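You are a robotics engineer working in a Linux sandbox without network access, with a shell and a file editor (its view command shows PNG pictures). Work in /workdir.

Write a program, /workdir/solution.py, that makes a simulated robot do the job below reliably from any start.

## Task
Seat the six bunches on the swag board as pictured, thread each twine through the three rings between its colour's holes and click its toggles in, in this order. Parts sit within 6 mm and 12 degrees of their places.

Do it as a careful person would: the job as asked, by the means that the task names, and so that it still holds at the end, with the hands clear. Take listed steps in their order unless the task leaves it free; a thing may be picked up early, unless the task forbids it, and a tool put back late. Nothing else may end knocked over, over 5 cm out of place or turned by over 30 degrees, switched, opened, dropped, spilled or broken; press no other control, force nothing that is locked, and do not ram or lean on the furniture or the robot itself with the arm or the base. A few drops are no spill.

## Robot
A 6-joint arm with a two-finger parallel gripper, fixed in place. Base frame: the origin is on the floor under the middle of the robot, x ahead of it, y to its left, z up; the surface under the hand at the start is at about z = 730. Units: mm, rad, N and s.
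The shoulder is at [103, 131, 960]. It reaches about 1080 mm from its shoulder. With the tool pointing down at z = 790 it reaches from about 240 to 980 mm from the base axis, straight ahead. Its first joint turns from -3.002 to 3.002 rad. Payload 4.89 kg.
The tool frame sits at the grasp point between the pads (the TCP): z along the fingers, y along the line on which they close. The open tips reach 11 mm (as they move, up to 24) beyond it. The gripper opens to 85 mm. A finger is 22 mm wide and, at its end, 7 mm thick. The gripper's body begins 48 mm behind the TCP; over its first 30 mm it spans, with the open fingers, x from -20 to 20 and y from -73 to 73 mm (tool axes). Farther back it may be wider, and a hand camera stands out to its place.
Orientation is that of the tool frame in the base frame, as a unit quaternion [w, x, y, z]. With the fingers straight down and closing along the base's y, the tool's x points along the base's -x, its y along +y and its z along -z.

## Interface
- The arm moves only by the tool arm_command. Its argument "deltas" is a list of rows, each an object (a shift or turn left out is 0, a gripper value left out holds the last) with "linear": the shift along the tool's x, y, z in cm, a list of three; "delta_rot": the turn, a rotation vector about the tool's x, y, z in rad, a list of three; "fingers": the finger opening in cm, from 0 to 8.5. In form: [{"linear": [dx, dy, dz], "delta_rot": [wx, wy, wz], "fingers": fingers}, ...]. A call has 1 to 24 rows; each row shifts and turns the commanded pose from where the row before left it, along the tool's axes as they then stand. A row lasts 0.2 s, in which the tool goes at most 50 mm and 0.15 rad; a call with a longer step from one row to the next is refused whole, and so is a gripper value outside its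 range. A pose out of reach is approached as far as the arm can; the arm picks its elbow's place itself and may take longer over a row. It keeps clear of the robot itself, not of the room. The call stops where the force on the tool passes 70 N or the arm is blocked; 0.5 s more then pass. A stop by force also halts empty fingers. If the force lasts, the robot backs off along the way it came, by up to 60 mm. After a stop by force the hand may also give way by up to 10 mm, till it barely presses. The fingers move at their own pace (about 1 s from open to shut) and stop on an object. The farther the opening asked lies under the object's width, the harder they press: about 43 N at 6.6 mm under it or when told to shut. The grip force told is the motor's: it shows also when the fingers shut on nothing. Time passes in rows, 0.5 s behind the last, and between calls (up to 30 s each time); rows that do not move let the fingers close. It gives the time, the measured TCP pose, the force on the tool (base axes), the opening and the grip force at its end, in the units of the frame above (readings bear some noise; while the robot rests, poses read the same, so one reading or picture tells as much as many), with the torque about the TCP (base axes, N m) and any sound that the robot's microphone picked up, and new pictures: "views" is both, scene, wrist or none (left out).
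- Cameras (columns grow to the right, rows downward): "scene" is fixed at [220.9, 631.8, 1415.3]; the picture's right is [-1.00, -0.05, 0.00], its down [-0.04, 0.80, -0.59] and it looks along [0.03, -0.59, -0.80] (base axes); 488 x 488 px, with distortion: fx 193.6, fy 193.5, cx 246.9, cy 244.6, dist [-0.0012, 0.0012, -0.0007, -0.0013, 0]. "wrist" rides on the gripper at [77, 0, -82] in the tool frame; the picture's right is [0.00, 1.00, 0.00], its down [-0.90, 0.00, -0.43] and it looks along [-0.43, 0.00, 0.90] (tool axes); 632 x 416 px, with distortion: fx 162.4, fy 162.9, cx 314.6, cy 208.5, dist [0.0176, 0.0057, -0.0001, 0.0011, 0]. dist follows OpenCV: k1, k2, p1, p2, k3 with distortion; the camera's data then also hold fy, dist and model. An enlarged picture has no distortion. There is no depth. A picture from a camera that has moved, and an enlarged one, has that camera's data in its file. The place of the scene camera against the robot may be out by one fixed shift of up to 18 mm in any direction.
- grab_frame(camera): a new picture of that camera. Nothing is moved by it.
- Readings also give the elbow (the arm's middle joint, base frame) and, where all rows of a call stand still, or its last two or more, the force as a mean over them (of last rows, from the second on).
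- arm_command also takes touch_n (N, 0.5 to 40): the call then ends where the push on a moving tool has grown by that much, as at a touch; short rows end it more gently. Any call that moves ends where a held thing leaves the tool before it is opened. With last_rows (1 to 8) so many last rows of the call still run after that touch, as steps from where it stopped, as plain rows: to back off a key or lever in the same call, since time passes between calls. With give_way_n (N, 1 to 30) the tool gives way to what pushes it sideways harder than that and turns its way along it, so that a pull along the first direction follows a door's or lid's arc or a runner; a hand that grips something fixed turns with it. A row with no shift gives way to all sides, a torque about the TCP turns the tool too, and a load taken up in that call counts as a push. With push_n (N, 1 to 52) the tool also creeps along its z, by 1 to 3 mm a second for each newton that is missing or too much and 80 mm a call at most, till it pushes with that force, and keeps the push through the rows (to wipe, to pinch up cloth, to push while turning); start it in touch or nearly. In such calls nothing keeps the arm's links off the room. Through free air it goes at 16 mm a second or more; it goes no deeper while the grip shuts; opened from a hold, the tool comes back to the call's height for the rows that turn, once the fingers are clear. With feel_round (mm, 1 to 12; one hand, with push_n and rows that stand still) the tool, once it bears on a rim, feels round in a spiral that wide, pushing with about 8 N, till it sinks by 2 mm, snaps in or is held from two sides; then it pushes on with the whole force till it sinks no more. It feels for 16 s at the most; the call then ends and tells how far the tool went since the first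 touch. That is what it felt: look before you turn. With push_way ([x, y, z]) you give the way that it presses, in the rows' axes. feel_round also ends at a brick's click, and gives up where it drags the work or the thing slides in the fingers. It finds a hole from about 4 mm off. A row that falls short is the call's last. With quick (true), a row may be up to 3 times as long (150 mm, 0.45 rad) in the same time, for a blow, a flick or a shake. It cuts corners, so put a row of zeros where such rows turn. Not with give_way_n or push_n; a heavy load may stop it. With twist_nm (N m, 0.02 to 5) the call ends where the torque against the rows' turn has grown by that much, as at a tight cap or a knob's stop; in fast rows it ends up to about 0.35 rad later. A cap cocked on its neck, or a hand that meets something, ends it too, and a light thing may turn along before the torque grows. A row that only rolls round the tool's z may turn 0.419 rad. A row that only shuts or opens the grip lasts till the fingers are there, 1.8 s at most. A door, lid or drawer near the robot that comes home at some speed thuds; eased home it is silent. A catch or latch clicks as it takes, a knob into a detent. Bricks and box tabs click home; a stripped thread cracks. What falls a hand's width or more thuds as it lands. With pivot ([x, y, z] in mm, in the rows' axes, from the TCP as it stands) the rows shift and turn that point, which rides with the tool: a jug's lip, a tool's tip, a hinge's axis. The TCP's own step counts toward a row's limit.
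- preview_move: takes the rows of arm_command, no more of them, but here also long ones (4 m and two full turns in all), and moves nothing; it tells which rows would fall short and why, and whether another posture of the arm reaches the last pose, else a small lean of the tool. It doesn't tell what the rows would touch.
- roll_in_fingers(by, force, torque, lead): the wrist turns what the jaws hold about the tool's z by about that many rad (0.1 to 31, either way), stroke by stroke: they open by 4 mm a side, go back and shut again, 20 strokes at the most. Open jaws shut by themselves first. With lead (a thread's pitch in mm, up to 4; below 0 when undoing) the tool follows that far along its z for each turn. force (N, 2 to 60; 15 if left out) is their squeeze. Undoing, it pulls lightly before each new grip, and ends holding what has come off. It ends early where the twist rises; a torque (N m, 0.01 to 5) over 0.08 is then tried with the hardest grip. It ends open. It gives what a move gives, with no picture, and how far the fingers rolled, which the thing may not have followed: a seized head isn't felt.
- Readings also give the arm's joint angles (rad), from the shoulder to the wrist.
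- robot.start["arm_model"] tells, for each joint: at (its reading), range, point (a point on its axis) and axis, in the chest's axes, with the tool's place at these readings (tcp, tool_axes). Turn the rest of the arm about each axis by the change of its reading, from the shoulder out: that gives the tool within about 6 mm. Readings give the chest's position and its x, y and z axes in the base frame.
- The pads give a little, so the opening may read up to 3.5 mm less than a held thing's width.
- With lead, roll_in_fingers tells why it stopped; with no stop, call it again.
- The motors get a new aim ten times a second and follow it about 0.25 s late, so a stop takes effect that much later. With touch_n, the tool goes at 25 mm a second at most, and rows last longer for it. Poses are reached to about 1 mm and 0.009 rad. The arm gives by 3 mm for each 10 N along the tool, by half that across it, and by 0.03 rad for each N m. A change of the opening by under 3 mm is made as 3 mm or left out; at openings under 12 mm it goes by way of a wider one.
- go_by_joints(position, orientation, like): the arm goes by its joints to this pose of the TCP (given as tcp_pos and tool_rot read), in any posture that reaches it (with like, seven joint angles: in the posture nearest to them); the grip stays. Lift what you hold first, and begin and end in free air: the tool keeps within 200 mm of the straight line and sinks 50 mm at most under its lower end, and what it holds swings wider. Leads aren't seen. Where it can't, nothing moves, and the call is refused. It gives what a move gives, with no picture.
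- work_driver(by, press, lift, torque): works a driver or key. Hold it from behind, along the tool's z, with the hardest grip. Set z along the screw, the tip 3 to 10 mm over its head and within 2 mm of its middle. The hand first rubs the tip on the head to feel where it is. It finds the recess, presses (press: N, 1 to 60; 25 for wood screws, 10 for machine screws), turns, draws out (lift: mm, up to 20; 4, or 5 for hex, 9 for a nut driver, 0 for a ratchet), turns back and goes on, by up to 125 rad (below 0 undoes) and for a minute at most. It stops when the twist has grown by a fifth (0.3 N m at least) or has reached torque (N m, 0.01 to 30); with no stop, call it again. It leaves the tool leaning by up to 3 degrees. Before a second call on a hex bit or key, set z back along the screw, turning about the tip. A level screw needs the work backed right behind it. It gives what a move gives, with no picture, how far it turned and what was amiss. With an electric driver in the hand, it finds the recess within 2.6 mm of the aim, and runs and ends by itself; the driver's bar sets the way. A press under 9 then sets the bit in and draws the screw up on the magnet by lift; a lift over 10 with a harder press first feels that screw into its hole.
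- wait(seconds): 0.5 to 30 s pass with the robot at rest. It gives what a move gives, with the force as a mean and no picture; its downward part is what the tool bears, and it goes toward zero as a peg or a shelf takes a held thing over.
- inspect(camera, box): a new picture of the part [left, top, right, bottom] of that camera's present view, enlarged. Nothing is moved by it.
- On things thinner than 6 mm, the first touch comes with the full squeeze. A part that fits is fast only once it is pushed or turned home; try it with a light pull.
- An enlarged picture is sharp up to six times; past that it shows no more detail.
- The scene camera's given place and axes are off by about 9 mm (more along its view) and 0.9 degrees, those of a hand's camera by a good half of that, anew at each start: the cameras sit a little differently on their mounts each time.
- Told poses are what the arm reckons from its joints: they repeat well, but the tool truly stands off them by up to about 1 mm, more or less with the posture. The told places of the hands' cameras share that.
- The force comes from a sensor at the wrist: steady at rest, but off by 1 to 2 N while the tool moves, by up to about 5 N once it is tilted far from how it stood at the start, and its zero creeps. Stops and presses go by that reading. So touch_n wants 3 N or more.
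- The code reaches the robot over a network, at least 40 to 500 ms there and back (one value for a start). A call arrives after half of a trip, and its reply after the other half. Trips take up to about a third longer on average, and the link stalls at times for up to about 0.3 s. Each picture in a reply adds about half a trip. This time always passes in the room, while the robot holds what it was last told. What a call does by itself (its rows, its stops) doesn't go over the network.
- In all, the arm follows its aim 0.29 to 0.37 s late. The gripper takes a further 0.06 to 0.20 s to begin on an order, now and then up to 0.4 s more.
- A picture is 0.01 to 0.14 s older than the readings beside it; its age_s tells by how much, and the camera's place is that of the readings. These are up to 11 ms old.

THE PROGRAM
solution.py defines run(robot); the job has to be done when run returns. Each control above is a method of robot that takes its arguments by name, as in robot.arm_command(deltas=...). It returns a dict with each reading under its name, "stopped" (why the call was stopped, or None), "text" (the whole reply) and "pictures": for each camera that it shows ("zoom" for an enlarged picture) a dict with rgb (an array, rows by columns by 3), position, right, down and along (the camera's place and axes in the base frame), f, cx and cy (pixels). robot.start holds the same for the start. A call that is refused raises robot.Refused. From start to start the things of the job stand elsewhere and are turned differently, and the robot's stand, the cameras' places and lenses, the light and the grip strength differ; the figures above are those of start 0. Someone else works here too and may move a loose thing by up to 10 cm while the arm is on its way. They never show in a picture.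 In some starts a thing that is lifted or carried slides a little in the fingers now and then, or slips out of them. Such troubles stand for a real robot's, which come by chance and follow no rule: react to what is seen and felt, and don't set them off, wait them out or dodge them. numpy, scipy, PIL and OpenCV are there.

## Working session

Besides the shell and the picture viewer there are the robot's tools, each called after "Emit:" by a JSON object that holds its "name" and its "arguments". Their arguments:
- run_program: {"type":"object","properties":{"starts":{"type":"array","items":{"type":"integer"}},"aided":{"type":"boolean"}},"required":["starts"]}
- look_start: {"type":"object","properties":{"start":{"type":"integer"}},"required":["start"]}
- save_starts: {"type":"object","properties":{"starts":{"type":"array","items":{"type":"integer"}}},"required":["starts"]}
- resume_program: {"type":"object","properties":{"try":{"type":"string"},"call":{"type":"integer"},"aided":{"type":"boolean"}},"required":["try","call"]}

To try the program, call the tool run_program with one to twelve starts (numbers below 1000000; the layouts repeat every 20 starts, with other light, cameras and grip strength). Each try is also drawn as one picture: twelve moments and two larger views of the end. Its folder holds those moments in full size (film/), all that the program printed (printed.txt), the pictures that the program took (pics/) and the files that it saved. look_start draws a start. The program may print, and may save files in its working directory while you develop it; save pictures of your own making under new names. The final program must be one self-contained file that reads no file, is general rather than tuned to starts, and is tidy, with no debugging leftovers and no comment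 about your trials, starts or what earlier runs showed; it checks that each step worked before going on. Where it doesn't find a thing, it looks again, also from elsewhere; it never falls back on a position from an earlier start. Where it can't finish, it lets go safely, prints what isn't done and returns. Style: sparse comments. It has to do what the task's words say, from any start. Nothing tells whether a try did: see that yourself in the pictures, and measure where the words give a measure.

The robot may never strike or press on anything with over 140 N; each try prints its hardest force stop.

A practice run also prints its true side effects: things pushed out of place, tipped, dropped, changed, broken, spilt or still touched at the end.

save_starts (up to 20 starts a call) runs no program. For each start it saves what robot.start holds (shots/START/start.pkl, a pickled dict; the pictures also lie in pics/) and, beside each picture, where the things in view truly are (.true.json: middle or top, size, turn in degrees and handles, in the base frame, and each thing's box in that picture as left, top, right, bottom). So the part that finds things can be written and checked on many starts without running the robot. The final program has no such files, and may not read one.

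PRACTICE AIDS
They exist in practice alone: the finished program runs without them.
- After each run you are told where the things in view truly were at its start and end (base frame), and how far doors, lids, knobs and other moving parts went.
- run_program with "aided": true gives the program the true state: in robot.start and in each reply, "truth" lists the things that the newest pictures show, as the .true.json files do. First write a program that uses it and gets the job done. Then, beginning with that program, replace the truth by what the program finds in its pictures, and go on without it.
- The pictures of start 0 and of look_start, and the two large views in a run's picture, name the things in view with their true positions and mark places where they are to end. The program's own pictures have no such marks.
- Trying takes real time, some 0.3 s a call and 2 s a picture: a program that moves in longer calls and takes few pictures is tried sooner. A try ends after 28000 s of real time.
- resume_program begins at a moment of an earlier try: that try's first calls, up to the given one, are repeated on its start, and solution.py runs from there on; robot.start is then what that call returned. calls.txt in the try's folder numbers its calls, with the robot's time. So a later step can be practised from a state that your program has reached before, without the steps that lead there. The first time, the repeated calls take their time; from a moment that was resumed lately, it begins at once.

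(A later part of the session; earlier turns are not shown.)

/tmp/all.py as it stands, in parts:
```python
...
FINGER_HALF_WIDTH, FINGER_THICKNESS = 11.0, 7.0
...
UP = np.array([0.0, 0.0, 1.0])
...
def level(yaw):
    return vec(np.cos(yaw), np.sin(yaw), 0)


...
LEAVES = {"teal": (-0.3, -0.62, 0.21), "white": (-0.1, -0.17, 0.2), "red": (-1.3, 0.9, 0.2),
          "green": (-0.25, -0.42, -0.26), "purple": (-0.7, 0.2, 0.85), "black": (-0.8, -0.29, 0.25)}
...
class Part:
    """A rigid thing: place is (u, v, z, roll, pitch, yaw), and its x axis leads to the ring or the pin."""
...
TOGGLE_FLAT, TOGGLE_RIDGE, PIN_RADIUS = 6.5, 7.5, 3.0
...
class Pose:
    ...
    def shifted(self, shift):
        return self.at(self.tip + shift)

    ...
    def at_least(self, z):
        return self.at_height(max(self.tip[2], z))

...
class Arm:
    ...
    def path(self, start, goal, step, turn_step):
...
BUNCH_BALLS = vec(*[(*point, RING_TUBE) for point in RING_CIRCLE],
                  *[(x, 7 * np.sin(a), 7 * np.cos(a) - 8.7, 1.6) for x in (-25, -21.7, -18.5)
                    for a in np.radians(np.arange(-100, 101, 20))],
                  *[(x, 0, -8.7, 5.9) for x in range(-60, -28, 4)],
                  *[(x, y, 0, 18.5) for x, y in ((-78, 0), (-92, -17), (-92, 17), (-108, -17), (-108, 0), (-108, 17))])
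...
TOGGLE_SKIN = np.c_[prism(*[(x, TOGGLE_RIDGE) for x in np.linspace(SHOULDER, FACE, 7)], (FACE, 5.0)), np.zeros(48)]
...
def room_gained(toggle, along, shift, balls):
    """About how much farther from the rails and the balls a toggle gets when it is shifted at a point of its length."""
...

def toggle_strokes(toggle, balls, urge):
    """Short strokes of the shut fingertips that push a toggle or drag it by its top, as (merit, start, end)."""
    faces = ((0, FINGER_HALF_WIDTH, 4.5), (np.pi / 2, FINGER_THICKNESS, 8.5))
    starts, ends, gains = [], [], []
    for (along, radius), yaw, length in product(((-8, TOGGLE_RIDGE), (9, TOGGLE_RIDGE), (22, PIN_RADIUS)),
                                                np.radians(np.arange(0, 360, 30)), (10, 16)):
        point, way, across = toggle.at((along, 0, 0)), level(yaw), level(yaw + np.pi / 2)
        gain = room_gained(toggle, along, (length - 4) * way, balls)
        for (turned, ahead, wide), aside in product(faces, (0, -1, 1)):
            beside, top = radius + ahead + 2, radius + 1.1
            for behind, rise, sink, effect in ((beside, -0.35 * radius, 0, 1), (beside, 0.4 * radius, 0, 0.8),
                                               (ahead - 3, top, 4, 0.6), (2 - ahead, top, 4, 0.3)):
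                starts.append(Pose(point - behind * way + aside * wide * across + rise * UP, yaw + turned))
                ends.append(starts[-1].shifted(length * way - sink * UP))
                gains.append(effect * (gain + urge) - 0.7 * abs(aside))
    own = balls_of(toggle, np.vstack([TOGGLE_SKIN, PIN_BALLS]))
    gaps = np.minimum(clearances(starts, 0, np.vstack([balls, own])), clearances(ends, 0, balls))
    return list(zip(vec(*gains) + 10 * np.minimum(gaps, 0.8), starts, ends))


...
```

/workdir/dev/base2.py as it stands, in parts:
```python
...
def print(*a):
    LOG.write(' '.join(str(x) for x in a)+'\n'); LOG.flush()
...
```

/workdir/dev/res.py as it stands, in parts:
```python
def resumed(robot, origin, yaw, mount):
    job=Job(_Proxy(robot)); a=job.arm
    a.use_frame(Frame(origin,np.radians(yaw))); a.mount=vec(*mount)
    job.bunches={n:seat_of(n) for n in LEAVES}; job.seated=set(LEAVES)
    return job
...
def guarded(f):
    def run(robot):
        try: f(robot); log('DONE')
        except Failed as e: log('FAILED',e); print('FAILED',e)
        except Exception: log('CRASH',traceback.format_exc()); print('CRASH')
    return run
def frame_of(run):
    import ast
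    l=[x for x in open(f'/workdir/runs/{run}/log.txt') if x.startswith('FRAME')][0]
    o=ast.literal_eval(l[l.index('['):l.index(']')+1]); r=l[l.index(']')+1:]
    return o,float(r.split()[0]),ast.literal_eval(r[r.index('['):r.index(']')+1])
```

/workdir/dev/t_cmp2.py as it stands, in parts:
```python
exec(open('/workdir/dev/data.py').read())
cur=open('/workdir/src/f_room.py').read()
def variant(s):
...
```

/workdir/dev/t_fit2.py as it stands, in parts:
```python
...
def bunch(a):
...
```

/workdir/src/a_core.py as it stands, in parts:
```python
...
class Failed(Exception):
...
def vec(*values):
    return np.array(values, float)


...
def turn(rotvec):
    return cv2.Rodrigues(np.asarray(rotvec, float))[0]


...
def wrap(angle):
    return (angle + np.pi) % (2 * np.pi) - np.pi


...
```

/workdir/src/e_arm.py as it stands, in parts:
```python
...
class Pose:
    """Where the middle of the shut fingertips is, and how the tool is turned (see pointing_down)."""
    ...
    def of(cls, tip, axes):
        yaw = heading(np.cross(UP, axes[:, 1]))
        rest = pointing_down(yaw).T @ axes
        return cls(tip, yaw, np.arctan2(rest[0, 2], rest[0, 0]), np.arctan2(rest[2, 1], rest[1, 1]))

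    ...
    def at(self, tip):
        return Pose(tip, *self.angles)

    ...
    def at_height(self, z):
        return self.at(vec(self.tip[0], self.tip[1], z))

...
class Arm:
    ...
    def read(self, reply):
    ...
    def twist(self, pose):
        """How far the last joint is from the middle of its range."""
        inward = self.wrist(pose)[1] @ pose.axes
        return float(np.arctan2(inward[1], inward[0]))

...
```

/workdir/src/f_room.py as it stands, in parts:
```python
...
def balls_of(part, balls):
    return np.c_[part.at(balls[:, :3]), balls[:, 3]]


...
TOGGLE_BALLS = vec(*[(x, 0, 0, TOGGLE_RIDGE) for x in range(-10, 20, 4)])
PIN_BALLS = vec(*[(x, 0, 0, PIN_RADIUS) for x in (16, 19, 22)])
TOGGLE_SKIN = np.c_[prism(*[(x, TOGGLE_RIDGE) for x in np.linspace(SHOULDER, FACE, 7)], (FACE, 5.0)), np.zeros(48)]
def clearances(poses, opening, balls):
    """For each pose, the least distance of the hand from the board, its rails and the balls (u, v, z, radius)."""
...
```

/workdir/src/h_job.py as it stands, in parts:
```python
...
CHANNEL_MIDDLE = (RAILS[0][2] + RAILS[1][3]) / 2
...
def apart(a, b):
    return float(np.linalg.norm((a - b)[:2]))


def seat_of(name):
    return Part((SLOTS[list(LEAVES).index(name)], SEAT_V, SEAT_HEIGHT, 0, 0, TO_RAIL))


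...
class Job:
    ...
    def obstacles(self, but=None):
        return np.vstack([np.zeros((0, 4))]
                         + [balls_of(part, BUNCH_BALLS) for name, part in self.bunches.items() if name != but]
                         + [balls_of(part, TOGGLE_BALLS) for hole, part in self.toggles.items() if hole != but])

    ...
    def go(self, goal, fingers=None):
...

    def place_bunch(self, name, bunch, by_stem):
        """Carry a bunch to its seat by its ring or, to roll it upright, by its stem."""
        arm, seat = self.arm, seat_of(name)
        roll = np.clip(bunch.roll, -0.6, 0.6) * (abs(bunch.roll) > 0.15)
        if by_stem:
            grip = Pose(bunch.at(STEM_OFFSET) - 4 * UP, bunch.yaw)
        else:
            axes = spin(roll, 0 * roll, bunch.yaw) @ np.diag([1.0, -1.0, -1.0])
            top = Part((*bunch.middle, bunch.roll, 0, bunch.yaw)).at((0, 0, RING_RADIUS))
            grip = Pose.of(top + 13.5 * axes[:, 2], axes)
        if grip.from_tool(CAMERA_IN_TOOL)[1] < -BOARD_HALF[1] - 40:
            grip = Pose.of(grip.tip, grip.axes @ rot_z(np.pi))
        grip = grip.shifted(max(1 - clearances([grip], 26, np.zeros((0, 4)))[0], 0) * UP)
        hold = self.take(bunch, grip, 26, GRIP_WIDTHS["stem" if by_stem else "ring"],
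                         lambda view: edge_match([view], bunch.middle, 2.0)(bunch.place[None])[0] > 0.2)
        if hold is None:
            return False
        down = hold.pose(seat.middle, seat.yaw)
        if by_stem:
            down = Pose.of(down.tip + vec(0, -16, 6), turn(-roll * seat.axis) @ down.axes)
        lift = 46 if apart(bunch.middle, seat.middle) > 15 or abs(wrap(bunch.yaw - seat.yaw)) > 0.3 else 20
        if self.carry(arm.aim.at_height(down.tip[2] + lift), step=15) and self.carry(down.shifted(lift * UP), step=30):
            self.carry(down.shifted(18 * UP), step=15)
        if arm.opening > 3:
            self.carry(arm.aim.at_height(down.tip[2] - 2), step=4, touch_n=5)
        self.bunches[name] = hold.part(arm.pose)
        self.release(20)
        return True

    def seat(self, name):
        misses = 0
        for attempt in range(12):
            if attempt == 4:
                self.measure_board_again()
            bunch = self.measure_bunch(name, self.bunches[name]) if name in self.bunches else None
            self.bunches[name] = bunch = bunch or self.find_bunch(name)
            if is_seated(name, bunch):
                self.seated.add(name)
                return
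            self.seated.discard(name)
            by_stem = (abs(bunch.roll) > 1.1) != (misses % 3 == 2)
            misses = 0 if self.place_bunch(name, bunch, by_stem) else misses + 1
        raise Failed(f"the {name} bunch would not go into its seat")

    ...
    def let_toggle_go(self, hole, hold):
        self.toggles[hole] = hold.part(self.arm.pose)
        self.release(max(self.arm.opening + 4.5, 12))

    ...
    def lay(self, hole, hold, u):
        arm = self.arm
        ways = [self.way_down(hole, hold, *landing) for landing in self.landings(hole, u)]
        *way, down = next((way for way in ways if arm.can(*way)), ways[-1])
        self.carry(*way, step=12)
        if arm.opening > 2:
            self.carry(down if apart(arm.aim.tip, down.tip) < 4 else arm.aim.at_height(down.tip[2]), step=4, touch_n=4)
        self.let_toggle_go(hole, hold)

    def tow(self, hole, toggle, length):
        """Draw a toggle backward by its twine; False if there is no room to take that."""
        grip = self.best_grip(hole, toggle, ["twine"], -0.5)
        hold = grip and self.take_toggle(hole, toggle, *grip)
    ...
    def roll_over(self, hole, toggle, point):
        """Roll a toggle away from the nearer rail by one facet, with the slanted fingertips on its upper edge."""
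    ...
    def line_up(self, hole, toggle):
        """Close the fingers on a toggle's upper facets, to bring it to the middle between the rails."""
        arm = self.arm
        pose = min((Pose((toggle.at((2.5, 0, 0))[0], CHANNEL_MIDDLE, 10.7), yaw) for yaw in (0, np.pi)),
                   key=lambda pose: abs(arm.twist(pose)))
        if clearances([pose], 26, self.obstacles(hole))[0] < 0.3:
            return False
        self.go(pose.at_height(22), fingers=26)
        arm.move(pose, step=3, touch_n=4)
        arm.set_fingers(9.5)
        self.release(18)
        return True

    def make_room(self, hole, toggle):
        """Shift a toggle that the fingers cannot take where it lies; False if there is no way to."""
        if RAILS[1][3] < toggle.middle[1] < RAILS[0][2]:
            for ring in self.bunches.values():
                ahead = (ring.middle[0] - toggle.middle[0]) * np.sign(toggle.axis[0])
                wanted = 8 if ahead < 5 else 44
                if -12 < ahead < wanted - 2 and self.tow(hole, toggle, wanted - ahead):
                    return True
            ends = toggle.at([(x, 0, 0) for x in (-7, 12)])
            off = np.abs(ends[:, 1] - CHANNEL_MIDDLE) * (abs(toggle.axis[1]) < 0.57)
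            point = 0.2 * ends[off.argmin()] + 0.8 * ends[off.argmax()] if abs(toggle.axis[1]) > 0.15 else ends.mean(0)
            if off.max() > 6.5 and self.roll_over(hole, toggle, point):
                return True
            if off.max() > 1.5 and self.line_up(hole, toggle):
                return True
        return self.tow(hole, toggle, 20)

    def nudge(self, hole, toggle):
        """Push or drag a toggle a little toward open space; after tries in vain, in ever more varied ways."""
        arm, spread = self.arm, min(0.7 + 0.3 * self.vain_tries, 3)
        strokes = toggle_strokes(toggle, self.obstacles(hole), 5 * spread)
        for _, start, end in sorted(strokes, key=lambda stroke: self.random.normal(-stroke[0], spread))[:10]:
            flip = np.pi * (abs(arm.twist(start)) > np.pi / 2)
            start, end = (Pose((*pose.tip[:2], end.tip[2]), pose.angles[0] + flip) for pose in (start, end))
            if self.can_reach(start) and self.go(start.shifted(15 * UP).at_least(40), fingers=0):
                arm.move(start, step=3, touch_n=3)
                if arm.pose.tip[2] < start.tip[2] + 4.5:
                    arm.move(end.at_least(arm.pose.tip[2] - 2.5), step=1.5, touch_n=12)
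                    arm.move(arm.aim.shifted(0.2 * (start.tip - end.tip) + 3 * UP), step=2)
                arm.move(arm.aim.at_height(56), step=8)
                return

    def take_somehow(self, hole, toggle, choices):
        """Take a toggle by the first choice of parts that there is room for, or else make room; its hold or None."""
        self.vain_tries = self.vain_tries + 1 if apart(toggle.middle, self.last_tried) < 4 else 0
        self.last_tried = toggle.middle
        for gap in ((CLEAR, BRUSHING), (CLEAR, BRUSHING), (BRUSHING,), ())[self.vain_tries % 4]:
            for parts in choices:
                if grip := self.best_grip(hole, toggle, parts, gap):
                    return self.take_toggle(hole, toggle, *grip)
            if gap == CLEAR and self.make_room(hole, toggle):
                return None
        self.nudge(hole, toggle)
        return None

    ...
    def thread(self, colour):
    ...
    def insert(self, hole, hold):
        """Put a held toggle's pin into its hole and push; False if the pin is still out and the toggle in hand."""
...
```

View /workdir/pics/a.png

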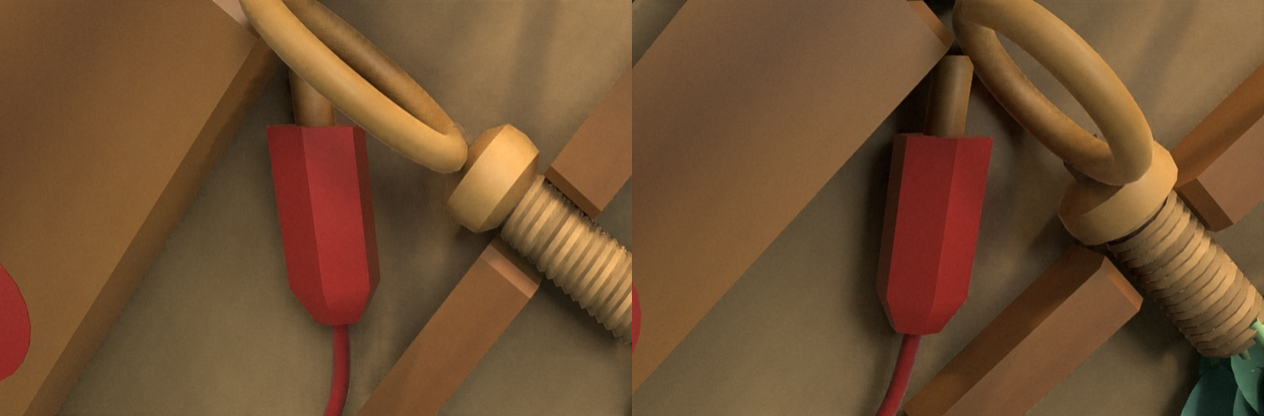

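```bash
cd /workdir && python3 - <<'EOF'
p='src/h_job.py'; s=open(p).read()
old=s[s.index('        pose = min((Pose((toggle.at((2.5, 0, 0))[0], CHANNEL_MIDDLE'):s.index('        self.go(pose.at_height(22), fingers=26)')]
new='''        yaw = min((0, np.pi), key=lambda yaw: abs(arm.twist(Pose(toggle.middle, yaw))))
        poses = [Pose((toggle.at((2.5, 0, 0))[0] + aside, CHANNEL_MIDDLE, 10.7), yaw)
                 for aside in (0, -4, 4, -8, 8, -12, 12, -16, 16)]
        gaps = clearances(poses, 26, np.vstack([self.obstacles(hole), balls_of(toggle, TOGGLE_TOP)]))
        pose = next((pose for pose, gap in zip(poses, gaps) if gap > 0.3), None)
        if pose is None:
            return False
'''
s=s.replace(old,new)
s=s.replace('''            off = np.abs(ends[:, 1] - CHANNEL_MIDDLE) * (abs(toggle.axis[1]) < 0.57)
            point = 0.2 * ends[off.argmin()] + 0.8 * ends[off.argmax()] if abs(toggle.axis[1]) > 0.15 else ends.mean(0)
            if off.max() > 6.5 and self.roll_over(hole, toggle, point):
                return True
            if off.max() > 1.5 and self.line_up(hole, toggle):
''','''            off, slant = np.abs(ends[:, 1] - CHANNEL_MIDDLE), abs(toggle.axis[1])
            point = 0.2 * ends[off.argmin()] + 0.8 * ends[off.argmax()] if slant > 0.15 else ends.mean(0)
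            if off.max() > 6.5 and slant < 0.57 and self.roll_over(hole, toggle, point):
                return True
            if off.max() > 1.5 and slant < 0.87 and self.line_up(hole, toggle):
''')
open(p,'w').write(s)
p='src/f_room.py'; s=open(p).read()
s=s.replace('''PIN_BALLS =''','''TOGGLE_TOP = vec(*[(x, 0, 0, 6.0) for x in range(-10, 14, 2)])
PIN_BALLS =''')
open(p,'w').write(s)
EOF
cat > dev/e17.py <<'EOF'
def _go(robot):
    job=resumed(robot,*frame_of('067_start251')); a=job.arm
    job.toggles={0:Part((-387,-134,6.5,0,0,-1.57)),1:Part((-292,120,7,0,0,0.8))}
    job.find_twine=lambda colour: None
    n=[0]; ft=job.find_toggle
    def ft2(h):
        n[0]+=1
        t=ft(h)
        if n[0]>14 or t.middle[2]>19: raise Failed('enough %d'%n[0])
        return t
    job.find_toggle=ft2
    job.thread('red')
run=guarded(_go)
EOF
dev/mk e17
```

```text
(no output)
```

Emit:
{"name": "resume_program", "arguments": {"try": "067_start251", "call": 260, "aided": true}}

```text
start 251: the program ran to its end; ended at 896 s after 187 calls; force stops 0; side effects: none; picture: runs/068_start251/film.png
truly, at the start (base frame, mm): ringed willow bunch middle [433.0, -472.0, 759.0], turned 45.0 degrees; ringed bud bunch middle [582.0, -323.0, 759.0], turned 45.0 degrees; ringed berry bunch middle [285.0, -621.0, 759.0], turned 45.0 degrees; ringed fern bunch middle [656.0, -249.0, 759.0], turned 45.0 degrees; ringed heather bunch middle [359.0, -546.0, 759.0], turned 45.0 degrees; ringed eucalyptus bunch middle [508.0, -398.0, 759.0], turned 45.0 degrees; red twine middle [145.0, -626.0, 743.0]; red toggle middle [228.0, -739.0, 747.0], turned 45.0 degrees; red toggle middle [259.0, -708.0, 747.0], turned 45.0 degrees; blue twine middle [661.0,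 -109.0, 743.0]; blue toggle middle [775.0, -192.0, 747.0], turned 45.0 degrees; blue toggle middle [744.0, -223.0, 747.0], turned 45.0 degrees
truly, at the end (base frame, mm): ringed willow bunch middle [157.0, -509.0, 759.0], turned 45.0 degrees; ringed bud bunch middle [219.0, -445.0, 759.0], turned 45.0 degrees; ringed berry bunch middle [283.0, -381.0, 759.0], turned 45.0 degrees; ringed fern bunch middle [417.0, -247.0, 759.0], turned 45.0 degrees; ringed heather bunch middle [480.0, -182.0, 759.0], turned 45.0 degrees; ringed eucalyptus bunch middle [544.0, -119.0, 759.0], turned 45.0 degrees; red twine middle [117.0, -597.0, 743.0]; red toggle middle [228.0, -739.0, 747.0], turned 45.0 degrees; red toggle middle [117.0, -474.0, 753.0], turned -56.0 degrees; blue twine middle [661.0, -109.0, 743.0]; blue toggle middle [775.0, -192.0, 747.0], turned 45.0 degrees; blue toggle middle [744.0, -223.0, 747.0], turned 45.0 degrees; swag board middle [403.0, -368.0, 743.0], turned 45.0 degrees
FAILED enough 15
```

Emit:
{"name": "resume_program", "arguments": {"try": "067_start251", "call": 600, "aided": true}}

```text
start 251: the program ran to its end; ended at 1988 s after 146 calls; force stops 0; side effects: none; picture: runs/069_start251/film.png
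truly, at the start (base frame, mm): ringed willow bunch middle [433.0, -472.0, 759.0], turned 45.0 degrees; ringed bud bunch middle [582.0, -323.0, 759.0], turned 45.0 degrees; ringed berry bunch middle [285.0, -621.0, 759.0], turned 45.0 degrees; ringed fern bunch middle [656.0, -249.0, 759.0], turned 45.0 degrees; ringed heather bunch middle [359.0, -546.0, 759.0], turned 45.0 degrees; ringed eucalyptus bunch middle [508.0, -398.0, 759.0], turned 45.0 degrees; red twine middle [145.0, -626.0, 743.0]; red toggle middle [228.0, -739.0, 747.0], turned 45.0 degrees; red toggle middle [259.0, -708.0, 747.0], turned 45.0 degrees; blue twine middle [661.0, -109.0, 743.0]; blue toggle middle [775.0, -192.0, 747.0], turned 45.0 degrees; blue toggle middle [744.0, -223.0, 747.0], turned 45.0 degrees
truly, at the end (base frame, mm): ringed willow bunch middle [156.0, -508.0, 759.0], turned 45.0 degrees; ringed bud bunch middle [219.0, -445.0, 759.0], turned 45.0 degrees; ringed berry bunch middle [283.0, -381.0, 759.0], turned 45.0 degrees; ringed fern bunch middle [417.0, -247.0, 759.0], turned 45.0 degrees; ringed heather bunch middle [480.0, -182.0, 759.0], turned 45.0 degrees; ringed eucalyptus bunch middle [544.0, -119.0, 759.0], turned 45.0 degrees; red twine middle [118.0, -603.0, 743.0]; red toggle middle [228.0, -739.0, 747.0], turned 45.0 degrees; red toggle middle [108.0, -487.0, 747.0], turned 4.0 degrees; blue twine middle [661.0, -109.0, 743.0]; blue toggle middle [775.0, -192.0, 747.0], turned 45.0 degrees; blue toggle middle [744.0, -223.0, 747.0], turned 45.0 degrees; swag board middle [403.0, -368.0, 743.0], turned 45.0 degrees
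FAILED enough 15
```

```bash
cd /workdir && for r in 068 069; do grep -v -E 'look|best_grip|tow |move.* o 2[56]\.[0-9]  ' runs/${r}_start251/log.txt | dev/f 130 | head -64; echo; done
```

```text
>> #0 thread red
<< #4 mt = [-288. 118.8 8.7] r23 p11.1 y49.4 s0.99 | red e [ 1. -1. 0.5] 131 102
>> #4 draw 1 [-288. 118.8 8.7] r23 p11.1 y49.4 s0.99 [-275. 128. 17.8] r0 p0.0 y90.0 s0.00
>> #4 line_up 1 [-288. 118.8 8.7] r23 p11.1 y49.4 s0.99
>> #4 nudge 1 [-288. 118.8 8.7] r23 p11.1 y49.4 s0.99
#6 move [-298.1 112.8 40. ] [450. 0. 0.] err [-0.3 0.8 -0.5] F [-1.1 -1.3 1.2] o 0.0 496.4
#7 move [-298.1 112.8 11.8] [450. 0. 0.] err [-0.4 0.8 1.8] F [-1.2 -1.1 2.6] o 0.0 STOP row 10: touch 499.6
#8 move [-308.1 112.8 11.8] [450. 0. 0.] err [ 0.3 -1.1 0. ] F [-1.3 -1.2 0.9] o 0.0 502.2
#9 move [-306. 112.3 14.8] [90. -0. -0.] err [-0.2 -0.1 -0.1] F [-1.8 -1.5 0.9] o 0.0 503.8
#10 move [-306.1 112.2 56. ] [90. -0. -0.] err [ 0.2 0.2 -0. ] F [-0.7 -1. 0.8] o 0.0 506.4
<< #14 mt = [-288.5 118.9 8.2] r11 p11.9 y48.3 s0.99 | red e [ 0.5 -0.9 0. ] 129 102
>> #14 draw 1 [-288.5 118.9 8.2] r11 p11.9 y48.3 s0.99 [-275. 128. 17.8] r0 p0.0 y90.0 s0.00
>> #14 line_up 1 [-288.5 118.9 8.2] r11 p11.9 y48.3 s0.99
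>> #14 nudge 1 [-288.5 118.9 8.2] r11 p11.9 y48.3 s0.99
#16 move [-291.1 129.5 40. ] [360. 0. 0.] err [ 0.4 0.3 -0.1] F [-1. -1.1 1.5] o 0.0 529.6
#17 move [-291.1 129.5 14.6] [360. 0. 0.] err [ 0. -0.1 1.1] F [-1.4 -0.1 2.4] o 0.0 STOP row 9: touch 532.7
#18 move [-291.1 119.5 14.6] [360. 0. 0.] err [ 0.4 0.2 -0.6] F [-1.1 -0.7 1.2] o 0.0 535.2
#19 move [-290.9 121.6 17.3] [-0. 0. 0.] err [-0.2 0. 0.2] F [-1.5 -1.1 1.2] o 0.0 536.9
#20 move [-291.1 121.6 56. ] [-0. 0. 0.] err [ 0.3 0. -0.4] F [-1.2 -0.9 0.1] o 0.0 539.3
<< #24 mt = [-291.2 119.5 6.5] r0 p0.0 y34.6 s0.99 | red e [ 1.5 -1.1 -0.6] 115 97
>> #24 draw 1 [-291.2 119.5 6.5] r0 p0.0 y34.6 s0.99 [-275. 128. 17.8] r0 p0.0 y90.0 s0.00
>> #24 nudge 1 [-291.2 119.5 6.5] r0 p0.0 y34.6 s0.99
#26 move [-298.6 124.3 40. ] [480. 0. 0.] err [0.2 0.1 0.1] F [-0.8 -0.8 1.2] o 0.0 558.5
#27 move [-298.6 124.3 11.1] [480. 0. 0.] err [-0.1 0.4 1.5] F [-1.3 -1.3 1.7] o 0.0 STOP row 10: touch 561.9
#28 move [-312.4 116.3 11.1] [480. 0. 0.] err [-0.8 -0. 0.4] F [-1.1 -1. 0.9] o 0.0 565.1
#29 move [-310. 117.9 14.3] [120. -0. -0.] err [-0.2 -0.4 -0. ] F [-1.2 -1.3 1. ] o 0.0 567.0
#30 move [-310.1 117.7 56. ] [120. -0. -0.] err [ 0. -0.2 0.7] F [-1.3 -1.2 0.4] o 0.0 569.5
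<< #34 mt = [-291.2 119.5 6.5] r0 p0.0 y33.4 s0.98 | red e [ 0.8 -0.4 -0.6] 115 96
>> #34 draw 1 [-291.2 119.5 6.5] r0 p0.0 y33.4 s0.98 [-275. 128. 17.8] r0 p0.0 y90.0 s0.00
>> #34 nudge 1 [-291.2 119.5 6.5] r0 p0.0 y33.4 s0.98
#36 move [-298.7 124.5 40. ] [480. 0. 0.] err [-0.1 -0.6 -0.2] F [-1.1 -1. 1.5] o 0.0 586.2
#37 move [-298.7 124.5 11.1] [480. 0. 0.] err [-0.1 -0.8 1.4] F [-0.9 -0.9 1.3] o 0.0 STOP row 10: touch 589.5
#38 move [-312.5 116.5 11.1] [480. 0. 0.] err [-0.4 0.9 0.2] F [-1.3 -1. 1. ] o 0.0 593.0
#39 move [-309.9 118.5 14.2] [120. 0. -0.] err [0.1 0.7 0.3] F [-1.8 -1.1 0.5] o 0.0 594.9
#40 move [-309.9 118.9 56. ] [120. 0. -0.] err [ 0.1 0.4 -0.1] F [-0.8 -1.1 0.4] o 0.0 597.4
<< #44 mt = [-291.4 119.3 6.5] r0 p0.0 y33.1 s0.98 | red e [ 0.6 -0.7 -0.6] 115 96
>> #44 draw 1 [-291.4 119.3 6.5] r0 p0.0 y33.1 s0.98 [-275. 128. 17.8] r0 p0.0 y90.0 s0.00
>> #44 line_up 1 [-291.4 119.3 6.5] r0 p0.0 y33.1 s0.98
#47 fingers 9.5 9.9 0.2 F [-1.1 -0.8 3.5]
#48 fingers 18 17.9 0.5 F [-1.3 -1.3 3.3]
#50 move [-297.4 120.7 50. ] [-0. 0. -0.] err [ 0.2 -0. 0.6] F [-1. -0.8 0.9] o 17.9 620.3
<< #54 mt = [-292. 118.5 6.5] r0 p0.0 y29.5 s0.98 | red e [ 0.9 -1. -0.6] 113 94
>> #54 draw 1 [-292. 118.5 6.5] r0 p0.0 y29.5 s0.98 [-275. 128. 17.8] r0 p0.0 y90.0 s0.00
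>> #54 line_up 1 [-292. 118.5 6.5] r0 p0.0 y29.5 s0.98
#57 fingers 9.5 9.9 0.2 F [-1.8 -2.3 3.3]
#58 fingers 18 18.2 0.5 F [-2.2 -1.5 2.2]
#60 move [-297.9 120.8 50. ] [ 0. 0. -0.] err [ 0.5 -0.3 0.3] F [-1.3 -0.7 0.2] o 17.9 641.8
<< #64 mt = [-292.3 118.9 6.5] r0 p0.0 y29.4 s0.98 | red e [ 0.6 -0.5 -0.6] 113 95
>> #64 draw 1 [-292.3 118.9 6.5] r0 p0.0 y29.4 s0.98 [-275. 128. 17.8] r0 p0.0 y90.0 s0.00
>> #64 nudge 1 [-292.3 118.9 6.5] r0 p0.0 y29.4 s0.98
#66 move [-299.3 107. 40. ] [90. 0. 0.] err [-0.1 0.2 0.4] F [-1.4 -1.4 1.6] o 0.0 660.0
#67 move [-299.3 107. 11.1] [90. 0. 0.] err [-0.3 -0. 1.7] F [-1.4 -0.8 1.3] o 0.0 STOP row 10: touch 663.3
#68 move [-299.3 123. 11.1] [90. 0. 0.] err [ 0. -1.1 1. ] F [-2.6 -4.3 5.8] o 0.0 666.6
#69 move [-299.2 119.2 14.6] [90. -0. -0.] err [-0.3 1.1 -1.6] F [-2.1 -1. 0.8] o 0.0 668.5
#70 move [-299.4 119.8 56. ] [90. -0. -0.] err [-0.1 0.5 -0.4] F [-1.6 -1.5 0.2] o 0.0 671.0
<< #74 mt = [-292. 118.8 6.5] r0 p0.0 y28.0 s0.98 | red e [ 1. -0.8 -0.6] 112 94
>> #74 draw 1 [-292. 118.8 6.5] r0 p0.0 y28.0 s0.98 [-275. 128. 17.8] r0 p0.0 y90.0 s0.00
>> #74 nudge 1 [-292. 118.8 6.5] r0 p0.0 y28.0 s0.98
#76 move [-297. 111.5 40. ] [390. 0. 0.] err [ 0. -0.1 0.1] F [-1.6 -0.8 0.9] o 0.0 685.8
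#77 move [-297. 111.5 11.1] [390. 0. 0.] err [-0.4 -0.1 1.2] F [-1.8 -1.5 1.3] o 0.0 STOP row 10: touch 689.1
#78 move [-305. 125.4 11.1] [390. 0. 0.] err [-0.4 -0.1 1.1] F [-1.5 -1.2 3.9] o 0.0 692.4
#79 move [-303.6 122.6 14.6] [30. 0. 0.] err [ 0. -0.1 -0.2] F [-1.5 -1.2 1.4] o 0.0 694.4
#80 move [-303.6 122.5 56. ] [30. 0. 0.] err [ 0.5 -0.1 -0.4] F [-0.9 -1.2 0.6] o 0.0 696.8
<< #84 mt = [-293.8 121.1 6.5] r0 p0.0 y23.2 s0.99 | red e [ 0. -1. -0.6] 34 93

>> #0 thread red
<< #4 mt = [-296.7 123.2 6.5] r0 p0.0 y40.5 s0.96 | red e [ 0.6 -0.5 1.4] -49 90
>> #4 fetch 1 [-296.7 123.2 6.5] r0 p0.0 y40.5 s0.96 -321.00
>> #4 line_up 1 [-296.7 123.2 6.5] r0 p0.0 y40.5 s0.96
#7 fingers 9.5 9.5 0.5 F [-1.1 -0.2 5.5]
#8 fingers 18 18.2 0.0 F [-1.7 -1.4 1.5]
#10 move [-302.9 120.6 50. ] [-0. -0. 0.] err [-0.2 0.5 -0.4] F [-1.1 -0.8 1.2] o 18.2 1605.2
<< #14 mt = [-296.8 121.2 6.5] r0 p0.0 y45.1 s0.96 | red e [ 0.3 -0.8 1.4] -44 90
>> #14 fetch 1 [-296.8 121.2 6.5] r0 p0.0 y45.1 s0.96 -321.00
>> #14 line_up 1 [-296.8 121.2 6.5] r0 p0.0 y45.1 s0.96
#17 fingers 9.5 8.7 0.3 F [-1.8 -1.2 5.7]
#18 fingers 18 17.5 0.3 F [-1.1 -2. 2.6]
#20 move [-303.1 120.7 50. ] [ 0. -0. -0.] err [ 0. -0.2 0.6] F [-1.2 -0.1 1.6] o 17.5 1627.0
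<< #24 mt = [-295.5 120.4 6.5] r0 p0.0 y47.2 s0.96 | red e [ 0.8 -0.9 1.4] -43 90
>> #24 fetch 1 [-295.5 120.4 6.5] r0 p0.0 y47.2 s0.96 -321.00
>> #24 nudge 1 [-295.5 120.4 6.5] r0 p0.0 y47.2 s0.96
#26 move [-292.9 110. 40. ] [360. 0. 0.] err [ 0.1 -0.2 0.2] F [-1.3 -1.2 2.3] o 0.0 1645.8
#27 move [-292.9 110. 11.1] [360. 0. 0.] err [ 0.1 -0.1 0.3] F [-0.8 -1.2 2.8] o 0.0 1648.9
#28 move [-308.9 110. 11.1] [360. 0. 0.] err [-0.5 -0. 0.5] F [-0.4 -1.2 1.8] o 0.0 1652.2
#29 move [-306. 110. 14.3] [-0. -0. 0.] err [-0.1 -0.5 -0.6] F [-1.2 -1.1 1.8] o 0.0 1654.1
#30 move [-306. 109.7 56. ] [-0. -0. 0.] err [-0.2 -0.3 0.7] F [-0.9 -0.9 1.3] o 0.0 1656.6
<< #34 mt = [-295.8 120. 6.5] r0 p0.0 y46.7 s0.96 | red e [ 0.5 -1.2 1.4] -43 90
>> #34 fetch 1 [-295.8 120. 6.5] r0 p0.0 y46.7 s0.96 -321.00
>> #34 nudge 1 [-295.8 120. 6.5] r0 p0.0 y46.7 s0.96
#36 move [-296.6 122.1 40. ] [390. 0. 0.] err [-0.1 -0.2 0.5] F [-0.4 -1.3 1.6] o 0.0 1671.4
#37 move [-296.6 122.1 11.1] [390. 0. 0.] err [ 0.1 -0.2 0.5] F [-1.1 -0.9 2.5] o 0.0 1674.4
#38 move [-310.5 114.1 11.1] [390. 0. 0.] err [-0.7 -0.3 0.9] F [-0.1 -1.1 2.6] o 0.0 1677.7
#39 move [-308. 115.5 14.5] [30. -0. 0.] err [-0.4 -0.1 -0.5] F [-1.4 -1.1 1.5] o 0.0 1679.7
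#40 move [-308.2 115.5 56. ] [30. -0. 0.] err [ 0. 0. -0.1] F [-0.9 -0.9 1. ] o 0.0 1682.2
<< #44 mt = [-295.9 120.1 6.5] r0 p0.0 y46.6 s0.97 | red e [ 0.4 -1.1 1.4] -43 90
>> #44 fetch 1 [-295.9 120.1 6.5] r0 p0.0 y46.6 s0.97 -321.00
>> #44 line_up 1 [-295.9 120.1 6.5] r0 p0.0 y46.6 s0.97
#47 fingers 9.5 9.9 0.5 F [-0.8 -0.4 4.2]
#48 fingers 18 17.9 0.0 F [-1.2 -1.1 4.2]
#50 move [-298.3 120.7 50. ] [-0. 0. 0.] err [0.6 0.2 0.2] F [-1.1 -1. 1.9] o 17.9 1703.9
<< #54 mt = [-295.9 120. 6.5] r0 p0.0 y47.0 s0.95 | red e [ 0.4 -1.2 1.4] -43 90
>> #54 fetch 1 [-295.9 120. 6.5] r0 p0.0 y47.0 s0.95 -321.00
>> #54 line_up 1 [-295.9 120. 6.5] r0 p0.0 y47.0 s0.95
#57 fingers 9.5 9.9 0.3 F [-0.5 -0.9 3.9]
#58 fingers 18 17.9 0.1 F [-1.3 -1.8 4.1]
#60 move [-298.3 120.6 50. ] [-0. 0. 0.] err [ 0.5 -0.3 -0.4] F [-1.1 -1.5 1.3] o 17.9 1726.0
<< #64 mt = [-296.2 120.3 6.5] r0 p0.0 y46.9 s0.96 | red e [ 0.1 -0.9 1.4] -43 90
>> #64 fetch 1 [-296.2 120.3 6.5] r0 p0.0 y46.9 s0.96 -321.00
>> #64 nudge 1 [-296.2 120.3 6.5] r0 p0.0 y46.9 s0.96
#66 move [-302.4 123.8 40. ] [480. 0. 0.] err [0. 0.1 0.9] F [-0.6 -1. 1.7] o 0.0 1745.3
#67 move [-302.4 123.8 11.1] [480. 0. 0.] err [-0.7 -0.2 0.6] F [-0.7 -0.7 2.5] o 0.0 1748.5
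#68 move [-316.3 115.8 11.1] [480. 0. 0.] err [0.4 0.3 0.3] F [-0.5 -0.1 1.1] o 0.0 1751.7
#69 move [-313.4 117.6 14.2] [120. -0. -0.] err [-0.2 0.2 0.5] F [-1.4 -1.3 1.6] o 0.0 1753.6
#70 move [-313.4 117.7 56. ] [120. -0. -0.] err [ 0.2 0. -0.4] F [-0.7 -0.7 1.2] o 0.0 1756.1
<< #74 mt = [-296.2 119.4 6.5] r0 p0.0 y47.5 s0.96 | red e [ 0.8 -1.1 1.4] -42 90
>> #74 fetch 1 [-296.2 119.4 6.5] r0 p0.0 y47.5 s0.96 -321.00
>> #74 nudge 1 [-296.2 119.4 6.5] r0 p0.0 y47.5 s0.96
#76 move [-302.3 122.8 40. ] [480. 0. 0.] err [ 0. 0.3 -0.1] F [-0.9 -1.1 2.1] o 0.0 1772.5
#77 move [-302.3 122.8 11.1] [480. 0. 0.] err [-0.4 -0. 0.5] F [-1.1 -1.1 2. ] o 0.0 STOP row 10: touch 1776.0
#78 move [-316.2 114.8 11.1] [480. 0. 0.] err [0.2 0.2 0.8] F [-0.3 -0.1 1. ] o 0.0 1779.2
#79 move [-313.4 116.6 14.5] [120. 0. 0.] err [ 0.1 0.2 -0.2] F [-0.2 -0.8 1. ] o 0.0 1781.1
#80 move [-313.3 116.7 56. ] [120. 0. 0.] err [ 0.1 -0.2 0.2] F [-0.6 -1.2 1. ] o 0.0 1783.6
<< #84 mt = [-296.4 119.1 6.5] r0 p0.0 y47.6 s0.96 | red e [ 0.5 -1.4 1.4] -42 90
>> #84 fetch 1 [-296.4 119.1 6.5] r0 p0.0 y47.6 s0.96 -321.00
>> #84 line_up 1 [-296.4 119.1 6.5] r0 p0.0 y47.6 s0.96
>> #84 nudge 1 [-296.4 119.1 6.5] r0 p0.0 y47.6 s0.96
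#86 move [-307.2 120.9 40. ] [330. 0. 0.] err [-0.1 -0.4 -0.1] F [-0.7 -1.8 2.3] o 0.0 1809.6
#87 move [-307.2 120.9 11.1] [330. 0. 0.] err [0.1 0.1 0.4] F [-1.9 -0.2 3.3] o 0.0 1812.7
#88 move [-312.2 112.3 11.1] [330. 0. 0.] err [-0.5 0.4 1.9] F [-1.6 0.1 5. ] o 0.0 1815.2
```

```bash
cd /workdir && cp src_bak_066/* src/ && python3 - <<'EOF'
p='src/f_room.py'; s=open(p).read()
a=s.index('def toggle_strokes(')
s=s[:a]+'''def toggle_strokes(toggle, balls, urge, opening):
    """Short strokes of the fingertips that push a toggle or drag it by its top, as (merit, start, end, opening)."""
    # Open, the hand pushes with the back of one finger and may straddle a rail.
    faces = [(np.pi / 2, opening / 2 + FINGER_THICKNESS, 8.5)] + [(0, FINGER_HALF_WIDTH, 4.5)] * (opening == 0)
    starts, ends, gains = [], [], []
    for (along, radius), yaw, length in product(((-8, TOGGLE_RIDGE), (9, TOGGLE_RIDGE), (22, PIN_RADIUS)),
                                                np.radians(np.arange(0, 360, 30)), (10, 16)):
        point, way, across = toggle.at((along, 0, 0)), level(yaw), level(yaw + np.pi / 2)
        gain = room_gained(toggle, along, (length - 4) * way, balls)
        for (turned, ahead, wide), aside in product(faces, (0, -1, 1)):
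            beside, top = radius + ahead + 2, radius + 1.1
            pushes = [(beside, -0.35 * radius, 0, 1), (beside, 0, 0, 1), (beside, 0.4 * radius, 0, 0.7)]
            drags = [(ahead - 3, top, 4, 0.5), (2 - ahead, top, 4, 0.3)] * (opening == 0)
            for behind, rise, sink, effect in pushes + drags:
                starts.append(Pose(point - behind * way + aside * wide * across + rise * UP, yaw + turned))
                ends.append(starts[-1].shifted(length * way - sink * UP))
                gains.append(effect * (gain + urge) - 0.7 * abs(aside))
    own = balls_of(toggle, np.vstack([TOGGLE_SKIN, PIN_BALLS]))
    gaps = np.minimum(clearances(starts, opening, np.vstack([balls, own])), clearances(ends, opening, balls))
    return list(zip(vec(*gains) + 10 * np.minimum(gaps, 0.8), starts, ends, [opening] * len(gains)))


'''
open(p,'w').write(s)
p='src/h_job.py'; s=open(p).read()
s=s.replace('''        strokes = toggle_strokes(toggle, self.obstacles(hole), 5 * spread)
        for _, start, end in sorted(''','''        strokes = sum((toggle_strokes(toggle, self.obstacles(hole), 5 * spread, gap) for gap in (0, 30, 48)), [])
        for _, start, end, opening in sorted(''')
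s=s.replace("self.go(start.shifted(15 * UP).at_least(40), fingers=0)","self.go(start.shifted(15 * UP).at_least(40), fingers=opening)")
open(p,'w').write(s)
EOF
cat src/[a-h]_*.py > /tmp/all.py; cat > /tmp/t1.py <<'EOF'
import sys,time; sys.path.insert(0,'/tmp')
from all import *
np.set_printoptions(suppress=True,precision=1)
balls=np.vstack([balls_of(seat_of(n),BUNCH_BALLS) for n in LEAVES])
for pl in [(-288,118.9,8.5,0.4,0.19,0.86),(-291.2,119.5,6.5,0,0,0.59),(-297,122.9,6.5,0,0,0.71),(-296,120,6.5,0,0,0.82),(-292.3,118.9,6.5,0,0,0.5)]:
    t=Part(pl); t0=time.time()
    S=sum((toggle_strokes(t,balls,5,g) for g in (0,30,48)),[])
    print(pl,round(time.time()-t0,1))
    for m,s,e,o in sorted(S,key=lambda s:-s[0])[:6]: print('  ',round(m,1),s.tip,e.tip-s.tip,np.degrees(s.angles[0]).round(),o)
    for g in (30,48):
        m,s,e,o=max([s for s in S if s[3]==g],key=lambda s:s[0]); print('  best',round(m,1),s.tip,e.tip-s.tip,np.degrees(s.angles[0]).round(),o)
EOF
python3 /tmp/t1.py
```

```text
(-288, 118.9, 8.5, 0.4, 0.19, 0.86) 10.9
   13.0 [-298.1  112.9   15.6] [-16.   0.  -4.] 270.0 0
   13.0 [-302.1  112.9   15.6] [-16.   0.  -4.] 180.0 0
   12.5 [-298.5  120.7   15.6] [-5.  -8.7 -4. ] 330.0 0
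   12.3 [-298.1  121.4   15.6] [-16.   0.  -4.] 270.0 0
   12.3 [-302.1  117.4   15.6] [-16.   0.  -4.] 180.0 0
   12.3 [-302.1  108.4   15.6] [-16.   0.  -4.] 180.0 0
  best 7.7 [-324.6  112.9   10. ] [10.  0.  0.] 90.0 30
  best 7.7 [-333.6  112.9   10. ] [10.  0.  0.] 90.0 48
(-291.2, 119.5, 6.5, 0, 0, 0.59) 10.6
   13.1 [-298.6  124.4   15.1] [-13.9  -8.   -4. ] 300.0 0
   12.9 [-298.6  105.7   15.1] [-13.9   8.   -4. ] 240.0 0
   12.7 [-298.6  124.4   15.1] [-8.7 -5.  -4. ] 300.0 0
   12.6 [-302.8  115.    15.1] [-16.   0.  -4.] 270.0 0
   12.6 [-306.8  115.    15.1] [-16.   0.  -4.] 180.0 0
   12.2 [-289.8  119.5   15.1] [-16.   0.  -4.] 180.0 0
  best 8.3 [-329.3  115.     6.5] [10.  0.  0.] 90.0 30
  best 11.7 [-292.2  165.     6.5] [  0. -10.   0.] 360.0 48
(-297, 122.9, 6.5, 0, 0, 0.71) 11.0
   18.6 [-296.1  121.7   15.1] [-13.9  -8.   -4. ] 210.0 0
   17.9 [-303.9  127.    15.1] [-13.9  -8.   -4. ] 300.0 0
   17.9 [-298.4  125.6   15.1] [-13.9  -8.   -4. ] 210.0 0
   17.8 [-299.1  117.7   15.1] [-16.   0.  -4.] 270.0 0
   17.8 [-295.1  117.7   15.1] [-16.   0.  -4.] 180.0 0
   17.1 [-299.1  126.2   15.1] [-16.   0.  -4.] 270.0 0
  best 8.8 [-303.1   86.2    9.5] [ 0. 10.  0.] 180.0 30
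  best 6.4 [-343.6  117.7    9.5] [10.  0.  0.] 90.0 48
(-296, 120, 6.5, 0, 0, 0.82) 11.2
   17.4 [-302.2  123.5   15.1] [-13.9  -8.   -4. ] 300.0 0
   17.4 [-296.8  122.    15.1] [-13.9  -8.   -4. ] 210.0 0
   17.0 [-297.5  114.2   15.1] [-16.   0.  -4.] 270.0 0
   17.0 [-293.5  114.2   15.1] [-16.   0.  -4.] 180.0 0
   16.3 [-297.5  122.7   15.1] [-16.   0.  -4.] 270.0 0
   16.3 [-293.5  118.7   15.1] [-16.   0.  -4.] 180.0 0
  best 6.4 [-333.   114.2    9.5] [10.  0.  0.] 90.0 30
  best 6.4 [-342.   114.2    9.5] [10.  0.  0.] 90.0 48
(-292.3, 118.9, 6.5, 0, 0, 0.5) 12.5
   14.1 [-291.3  119.6   15.1] [-16.   0.  -4.] 180.0 0
   13.7 [-295.9  113.1   15.1] [-13.9   8.   -4. ] 240.0 0
   13.0 [-300.1  105.7   15.1] [-13.9   8.   -4. ] 240.0 0
   13.0 [-294.6  107.2   15.1] [-13.9   8.   -4. ] 150.0 0
   12.1 [-304.3  115.1   15.1] [-16.   0.  -4.] 270.0 0
   12.1 [-308.3  115.1   15.1] [-16.   0.  -4.] 180.0 0
  best 8.5 [-330.8  115.1    6.5] [10.  0.  0.] 90.0 30
  best 8.9 [-292.9  163.7    6.5] [  0. -10.   0.] 360.0 48
```

```bash
cd /workdir && cp src_bak_066/* src/ && python3 - <<'EOF'
p='src/h_job.py'; s=open(p).read()
s=s.replace('''    def place_bunch(self, name, bunch, by_stem):
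        """Carry a bunch to its seat by its ring or, to roll it upright, by its stem."""
        arm, seat = self.arm, seat_of(name)
''','''    def place_bunch(self, name, bunch, goal, by_stem=False):
        """Carry a bunch by its ring or, to roll it upright, by its stem."""
        arm = self.arm
        self.seated.discard(name)
''')
s=s.replace('''        down = hold.pose(seat.middle, seat.yaw)
        if by_stem:
            down = Pose.of(down.tip + vec(0, -16, 6), turn(-roll * seat.axis) @ down.axes)
        lift = 46 if apart(bunch.middle, seat.middle) > 15 or abs(wrap(bunch.yaw - seat.yaw)) > 0.3 else 20
''','''        down = hold.pose(goal.middle, goal.yaw)
        if by_stem:
            down = Pose.of(down.tip + vec(0, -16, 6), turn(-roll * goal.axis) @ down.axes)
        lift = 46 if apart(bunch.middle, goal.middle) > 15 or abs(wrap(bunch.yaw - goal.yaw)) > 0.3 else 20
''')
s=s.replace('''            self.seated.discard(name)
            by_stem = (abs(bunch.roll) > 1.1) != (misses % 3 == 2)
            misses = 0 if self.place_bunch(name, bunch, by_stem) else misses + 1
''','''            by_stem = (abs(bunch.roll) > 1.1) != (misses % 3 == 2)
            misses = 0 if self.place_bunch(name, bunch, seat_of(name), by_stem) else misses + 1
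''')
s=s.replace('''        self.let_toggle_go(hole, hold)

    def tow(self''','''        self.let_toggle_go(hole, hold)
        for name in sorted(set(LEAVES) - self.seated):
            self.seat(name)

    def tow(self''')
s=s.replace('''    def take_somehow(self''','''    def lift_bunch_aside(self, toggle):
        """Take the bunch that hems a toggle in out of its seat for a while; False if none does."""
        for name in sorted(self.seated):
            if apart(self.bunches[name].middle, toggle.middle) < 42:
                self.seat(name)
                return self.place_bunch(name, self.bunches[name], Part(seat_of(name).place - vec(0, 72, 0, 0, 0, 0)))
        return False

    def take_somehow(self''')
s=s.replace('''        self.last_tried = toggle.middle
''','''        self.last_tried = toggle.middle
        if self.vain_tries % 8 == 5 and self.lift_bunch_aside(toggle):
            return None
''')
open(p,'w').write(s)
EOF
sed -i 's/n\[0\]>14/n[0]>22/' dev/e17.py; dev/mk e17; diff -r src src_bak_066 | wc -l
```

```text
41
```

Emit:
{"name": "resume_program", "arguments": {"try": "067_start251", "call": 260, "aided": true}}

```text
start 251: the program ran to its end; ended at 717 s after 103 calls; force stops 0; side effects: none; picture: runs/070_start251/film.png
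truly, at the start (base frame, mm): ringed willow bunch middle [433.0, -472.0, 759.0], turned 45.0 degrees; ringed bud bunch middle [582.0, -323.0, 759.0], turned 45.0 degrees; ringed berry bunch middle [285.0, -621.0, 759.0], turned 45.0 degrees; ringed fern bunch middle [656.0, -249.0, 759.0], turned 45.0 degrees; ringed heather bunch middle [359.0, -546.0, 759.0], turned 45.0 degrees; ringed eucalyptus bunch middle [508.0, -398.0, 759.0], turned 45.0 degrees; red twine middle [145.0, -626.0, 743.0]; red toggle middle [228.0, -739.0, 747.0], turned 45.0 degrees; red toggle middle [259.0, -708.0, 747.0], turned 45.0 degrees; blue twine middle [661.0, -109.0, 743.0]; blue toggle middle [775.0, -192.0, 747.0], turned 45.0 degrees; blue toggle middle [744.0, -223.0, 747.0], turned 45.0 degrees
truly, at the end (base frame, mm): ringed willow bunch middle [156.0, -509.0, 759.0], turned 44.0 degrees; ringed bud bunch middle [219.0, -445.0, 759.0], turned 45.0 degrees; ringed berry bunch middle [283.0, -381.0, 759.0], turned 45.0 degrees; ringed fern bunch middle [417.0, -247.0, 759.0], turned 45.0 degrees; ringed heather bunch middle [480.0, -182.0, 759.0], turned 45.0 degrees; ringed eucalyptus bunch middle [544.0, -119.0, 759.0], turned 45.0 degrees; red twine middle [118.0, -581.0, 745.0]; red toggle middle [228.0, -739.0, 747.0], turned 45.0 degrees; red toggle middle [132.0, -414.0, 763.0], turned -43.0 degrees; blue twine middle [661.0, -109.0, 743.0]; blue toggle middle [775.0, -192.0, 747.0], turned 45.0 degrees; blue toggle middle [744.0, -223.0, 747.0], turned 45.0 degrees; swag board middle [403.0, -368.0, 743.0], turned 45.0 degrees
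FAILED enough 8
```

Emit:
{"name": "resume_program", "arguments": {"try": "067_start251", "call": 600, "aided": true}}

```text
start 251: the program ran to its end; ended at 2004 s after 180 calls; force stops 0; side effects: none; picture: runs/071_start251/film.png
truly, at the start (base frame, mm): ringed willow bunch middle [433.0, -472.0, 759.0], turned 45.0 degrees; ringed bud bunch middle [582.0, -323.0, 759.0], turned 45.0 degrees; ringed berry bunch middle [285.0, -621.0, 759.0], turned 45.0 degrees; ringed fern bunch middle [656.0, -249.0, 759.0], turned 45.0 degrees; ringed heather bunch middle [359.0, -546.0, 759.0], turned 45.0 degrees; ringed eucalyptus bunch middle [508.0, -398.0, 759.0], turned 45.0 degrees; red twine middle [145.0, -626.0, 743.0]; red toggle middle [228.0, -739.0, 747.0], turned 45.0 degrees; red toggle middle [259.0, -708.0, 747.0], turned 45.0 degrees; blue twine middle [661.0, -109.0, 743.0]; blue toggle middle [775.0, -192.0, 747.0], turned 45.0 degrees; blue toggle middle [744.0, -223.0, 747.0], turned 45.0 degrees
truly, at the end (base frame, mm): ringed willow bunch middle [155.0, -509.0, 759.0], turned 45.0 degrees; ringed bud bunch middle [219.0, -445.0, 759.0], turned 45.0 degrees; ringed berry bunch middle [283.0, -381.0, 759.0], turned 45.0 degrees; ringed fern bunch middle [417.0, -247.0, 759.0], turned 45.0 degrees; ringed heather bunch middle [480.0, -182.0, 759.0], turned 45.0 degrees; ringed eucalyptus bunch middle [544.0, -119.0, 759.0], turned 45.0 degrees; red twine middle [118.0, -581.0, 745.0]; red toggle middle [228.0, -739.0, 747.0], turned 45.0 degrees; red toggle middle [131.0, -416.0, 763.0], turned -44.0 degrees; blue twine middle [661.0, -109.0, 743.0]; blue toggle middle [775.0, -192.0, 747.0], turned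 45.0 degrees; blue toggle middle [744.0, -223.0, 747.0], turned 45.0 degrees; swag board middle [403.0, -368.0, 743.0], turned 45.0 degrees
FAILED enough 13
```

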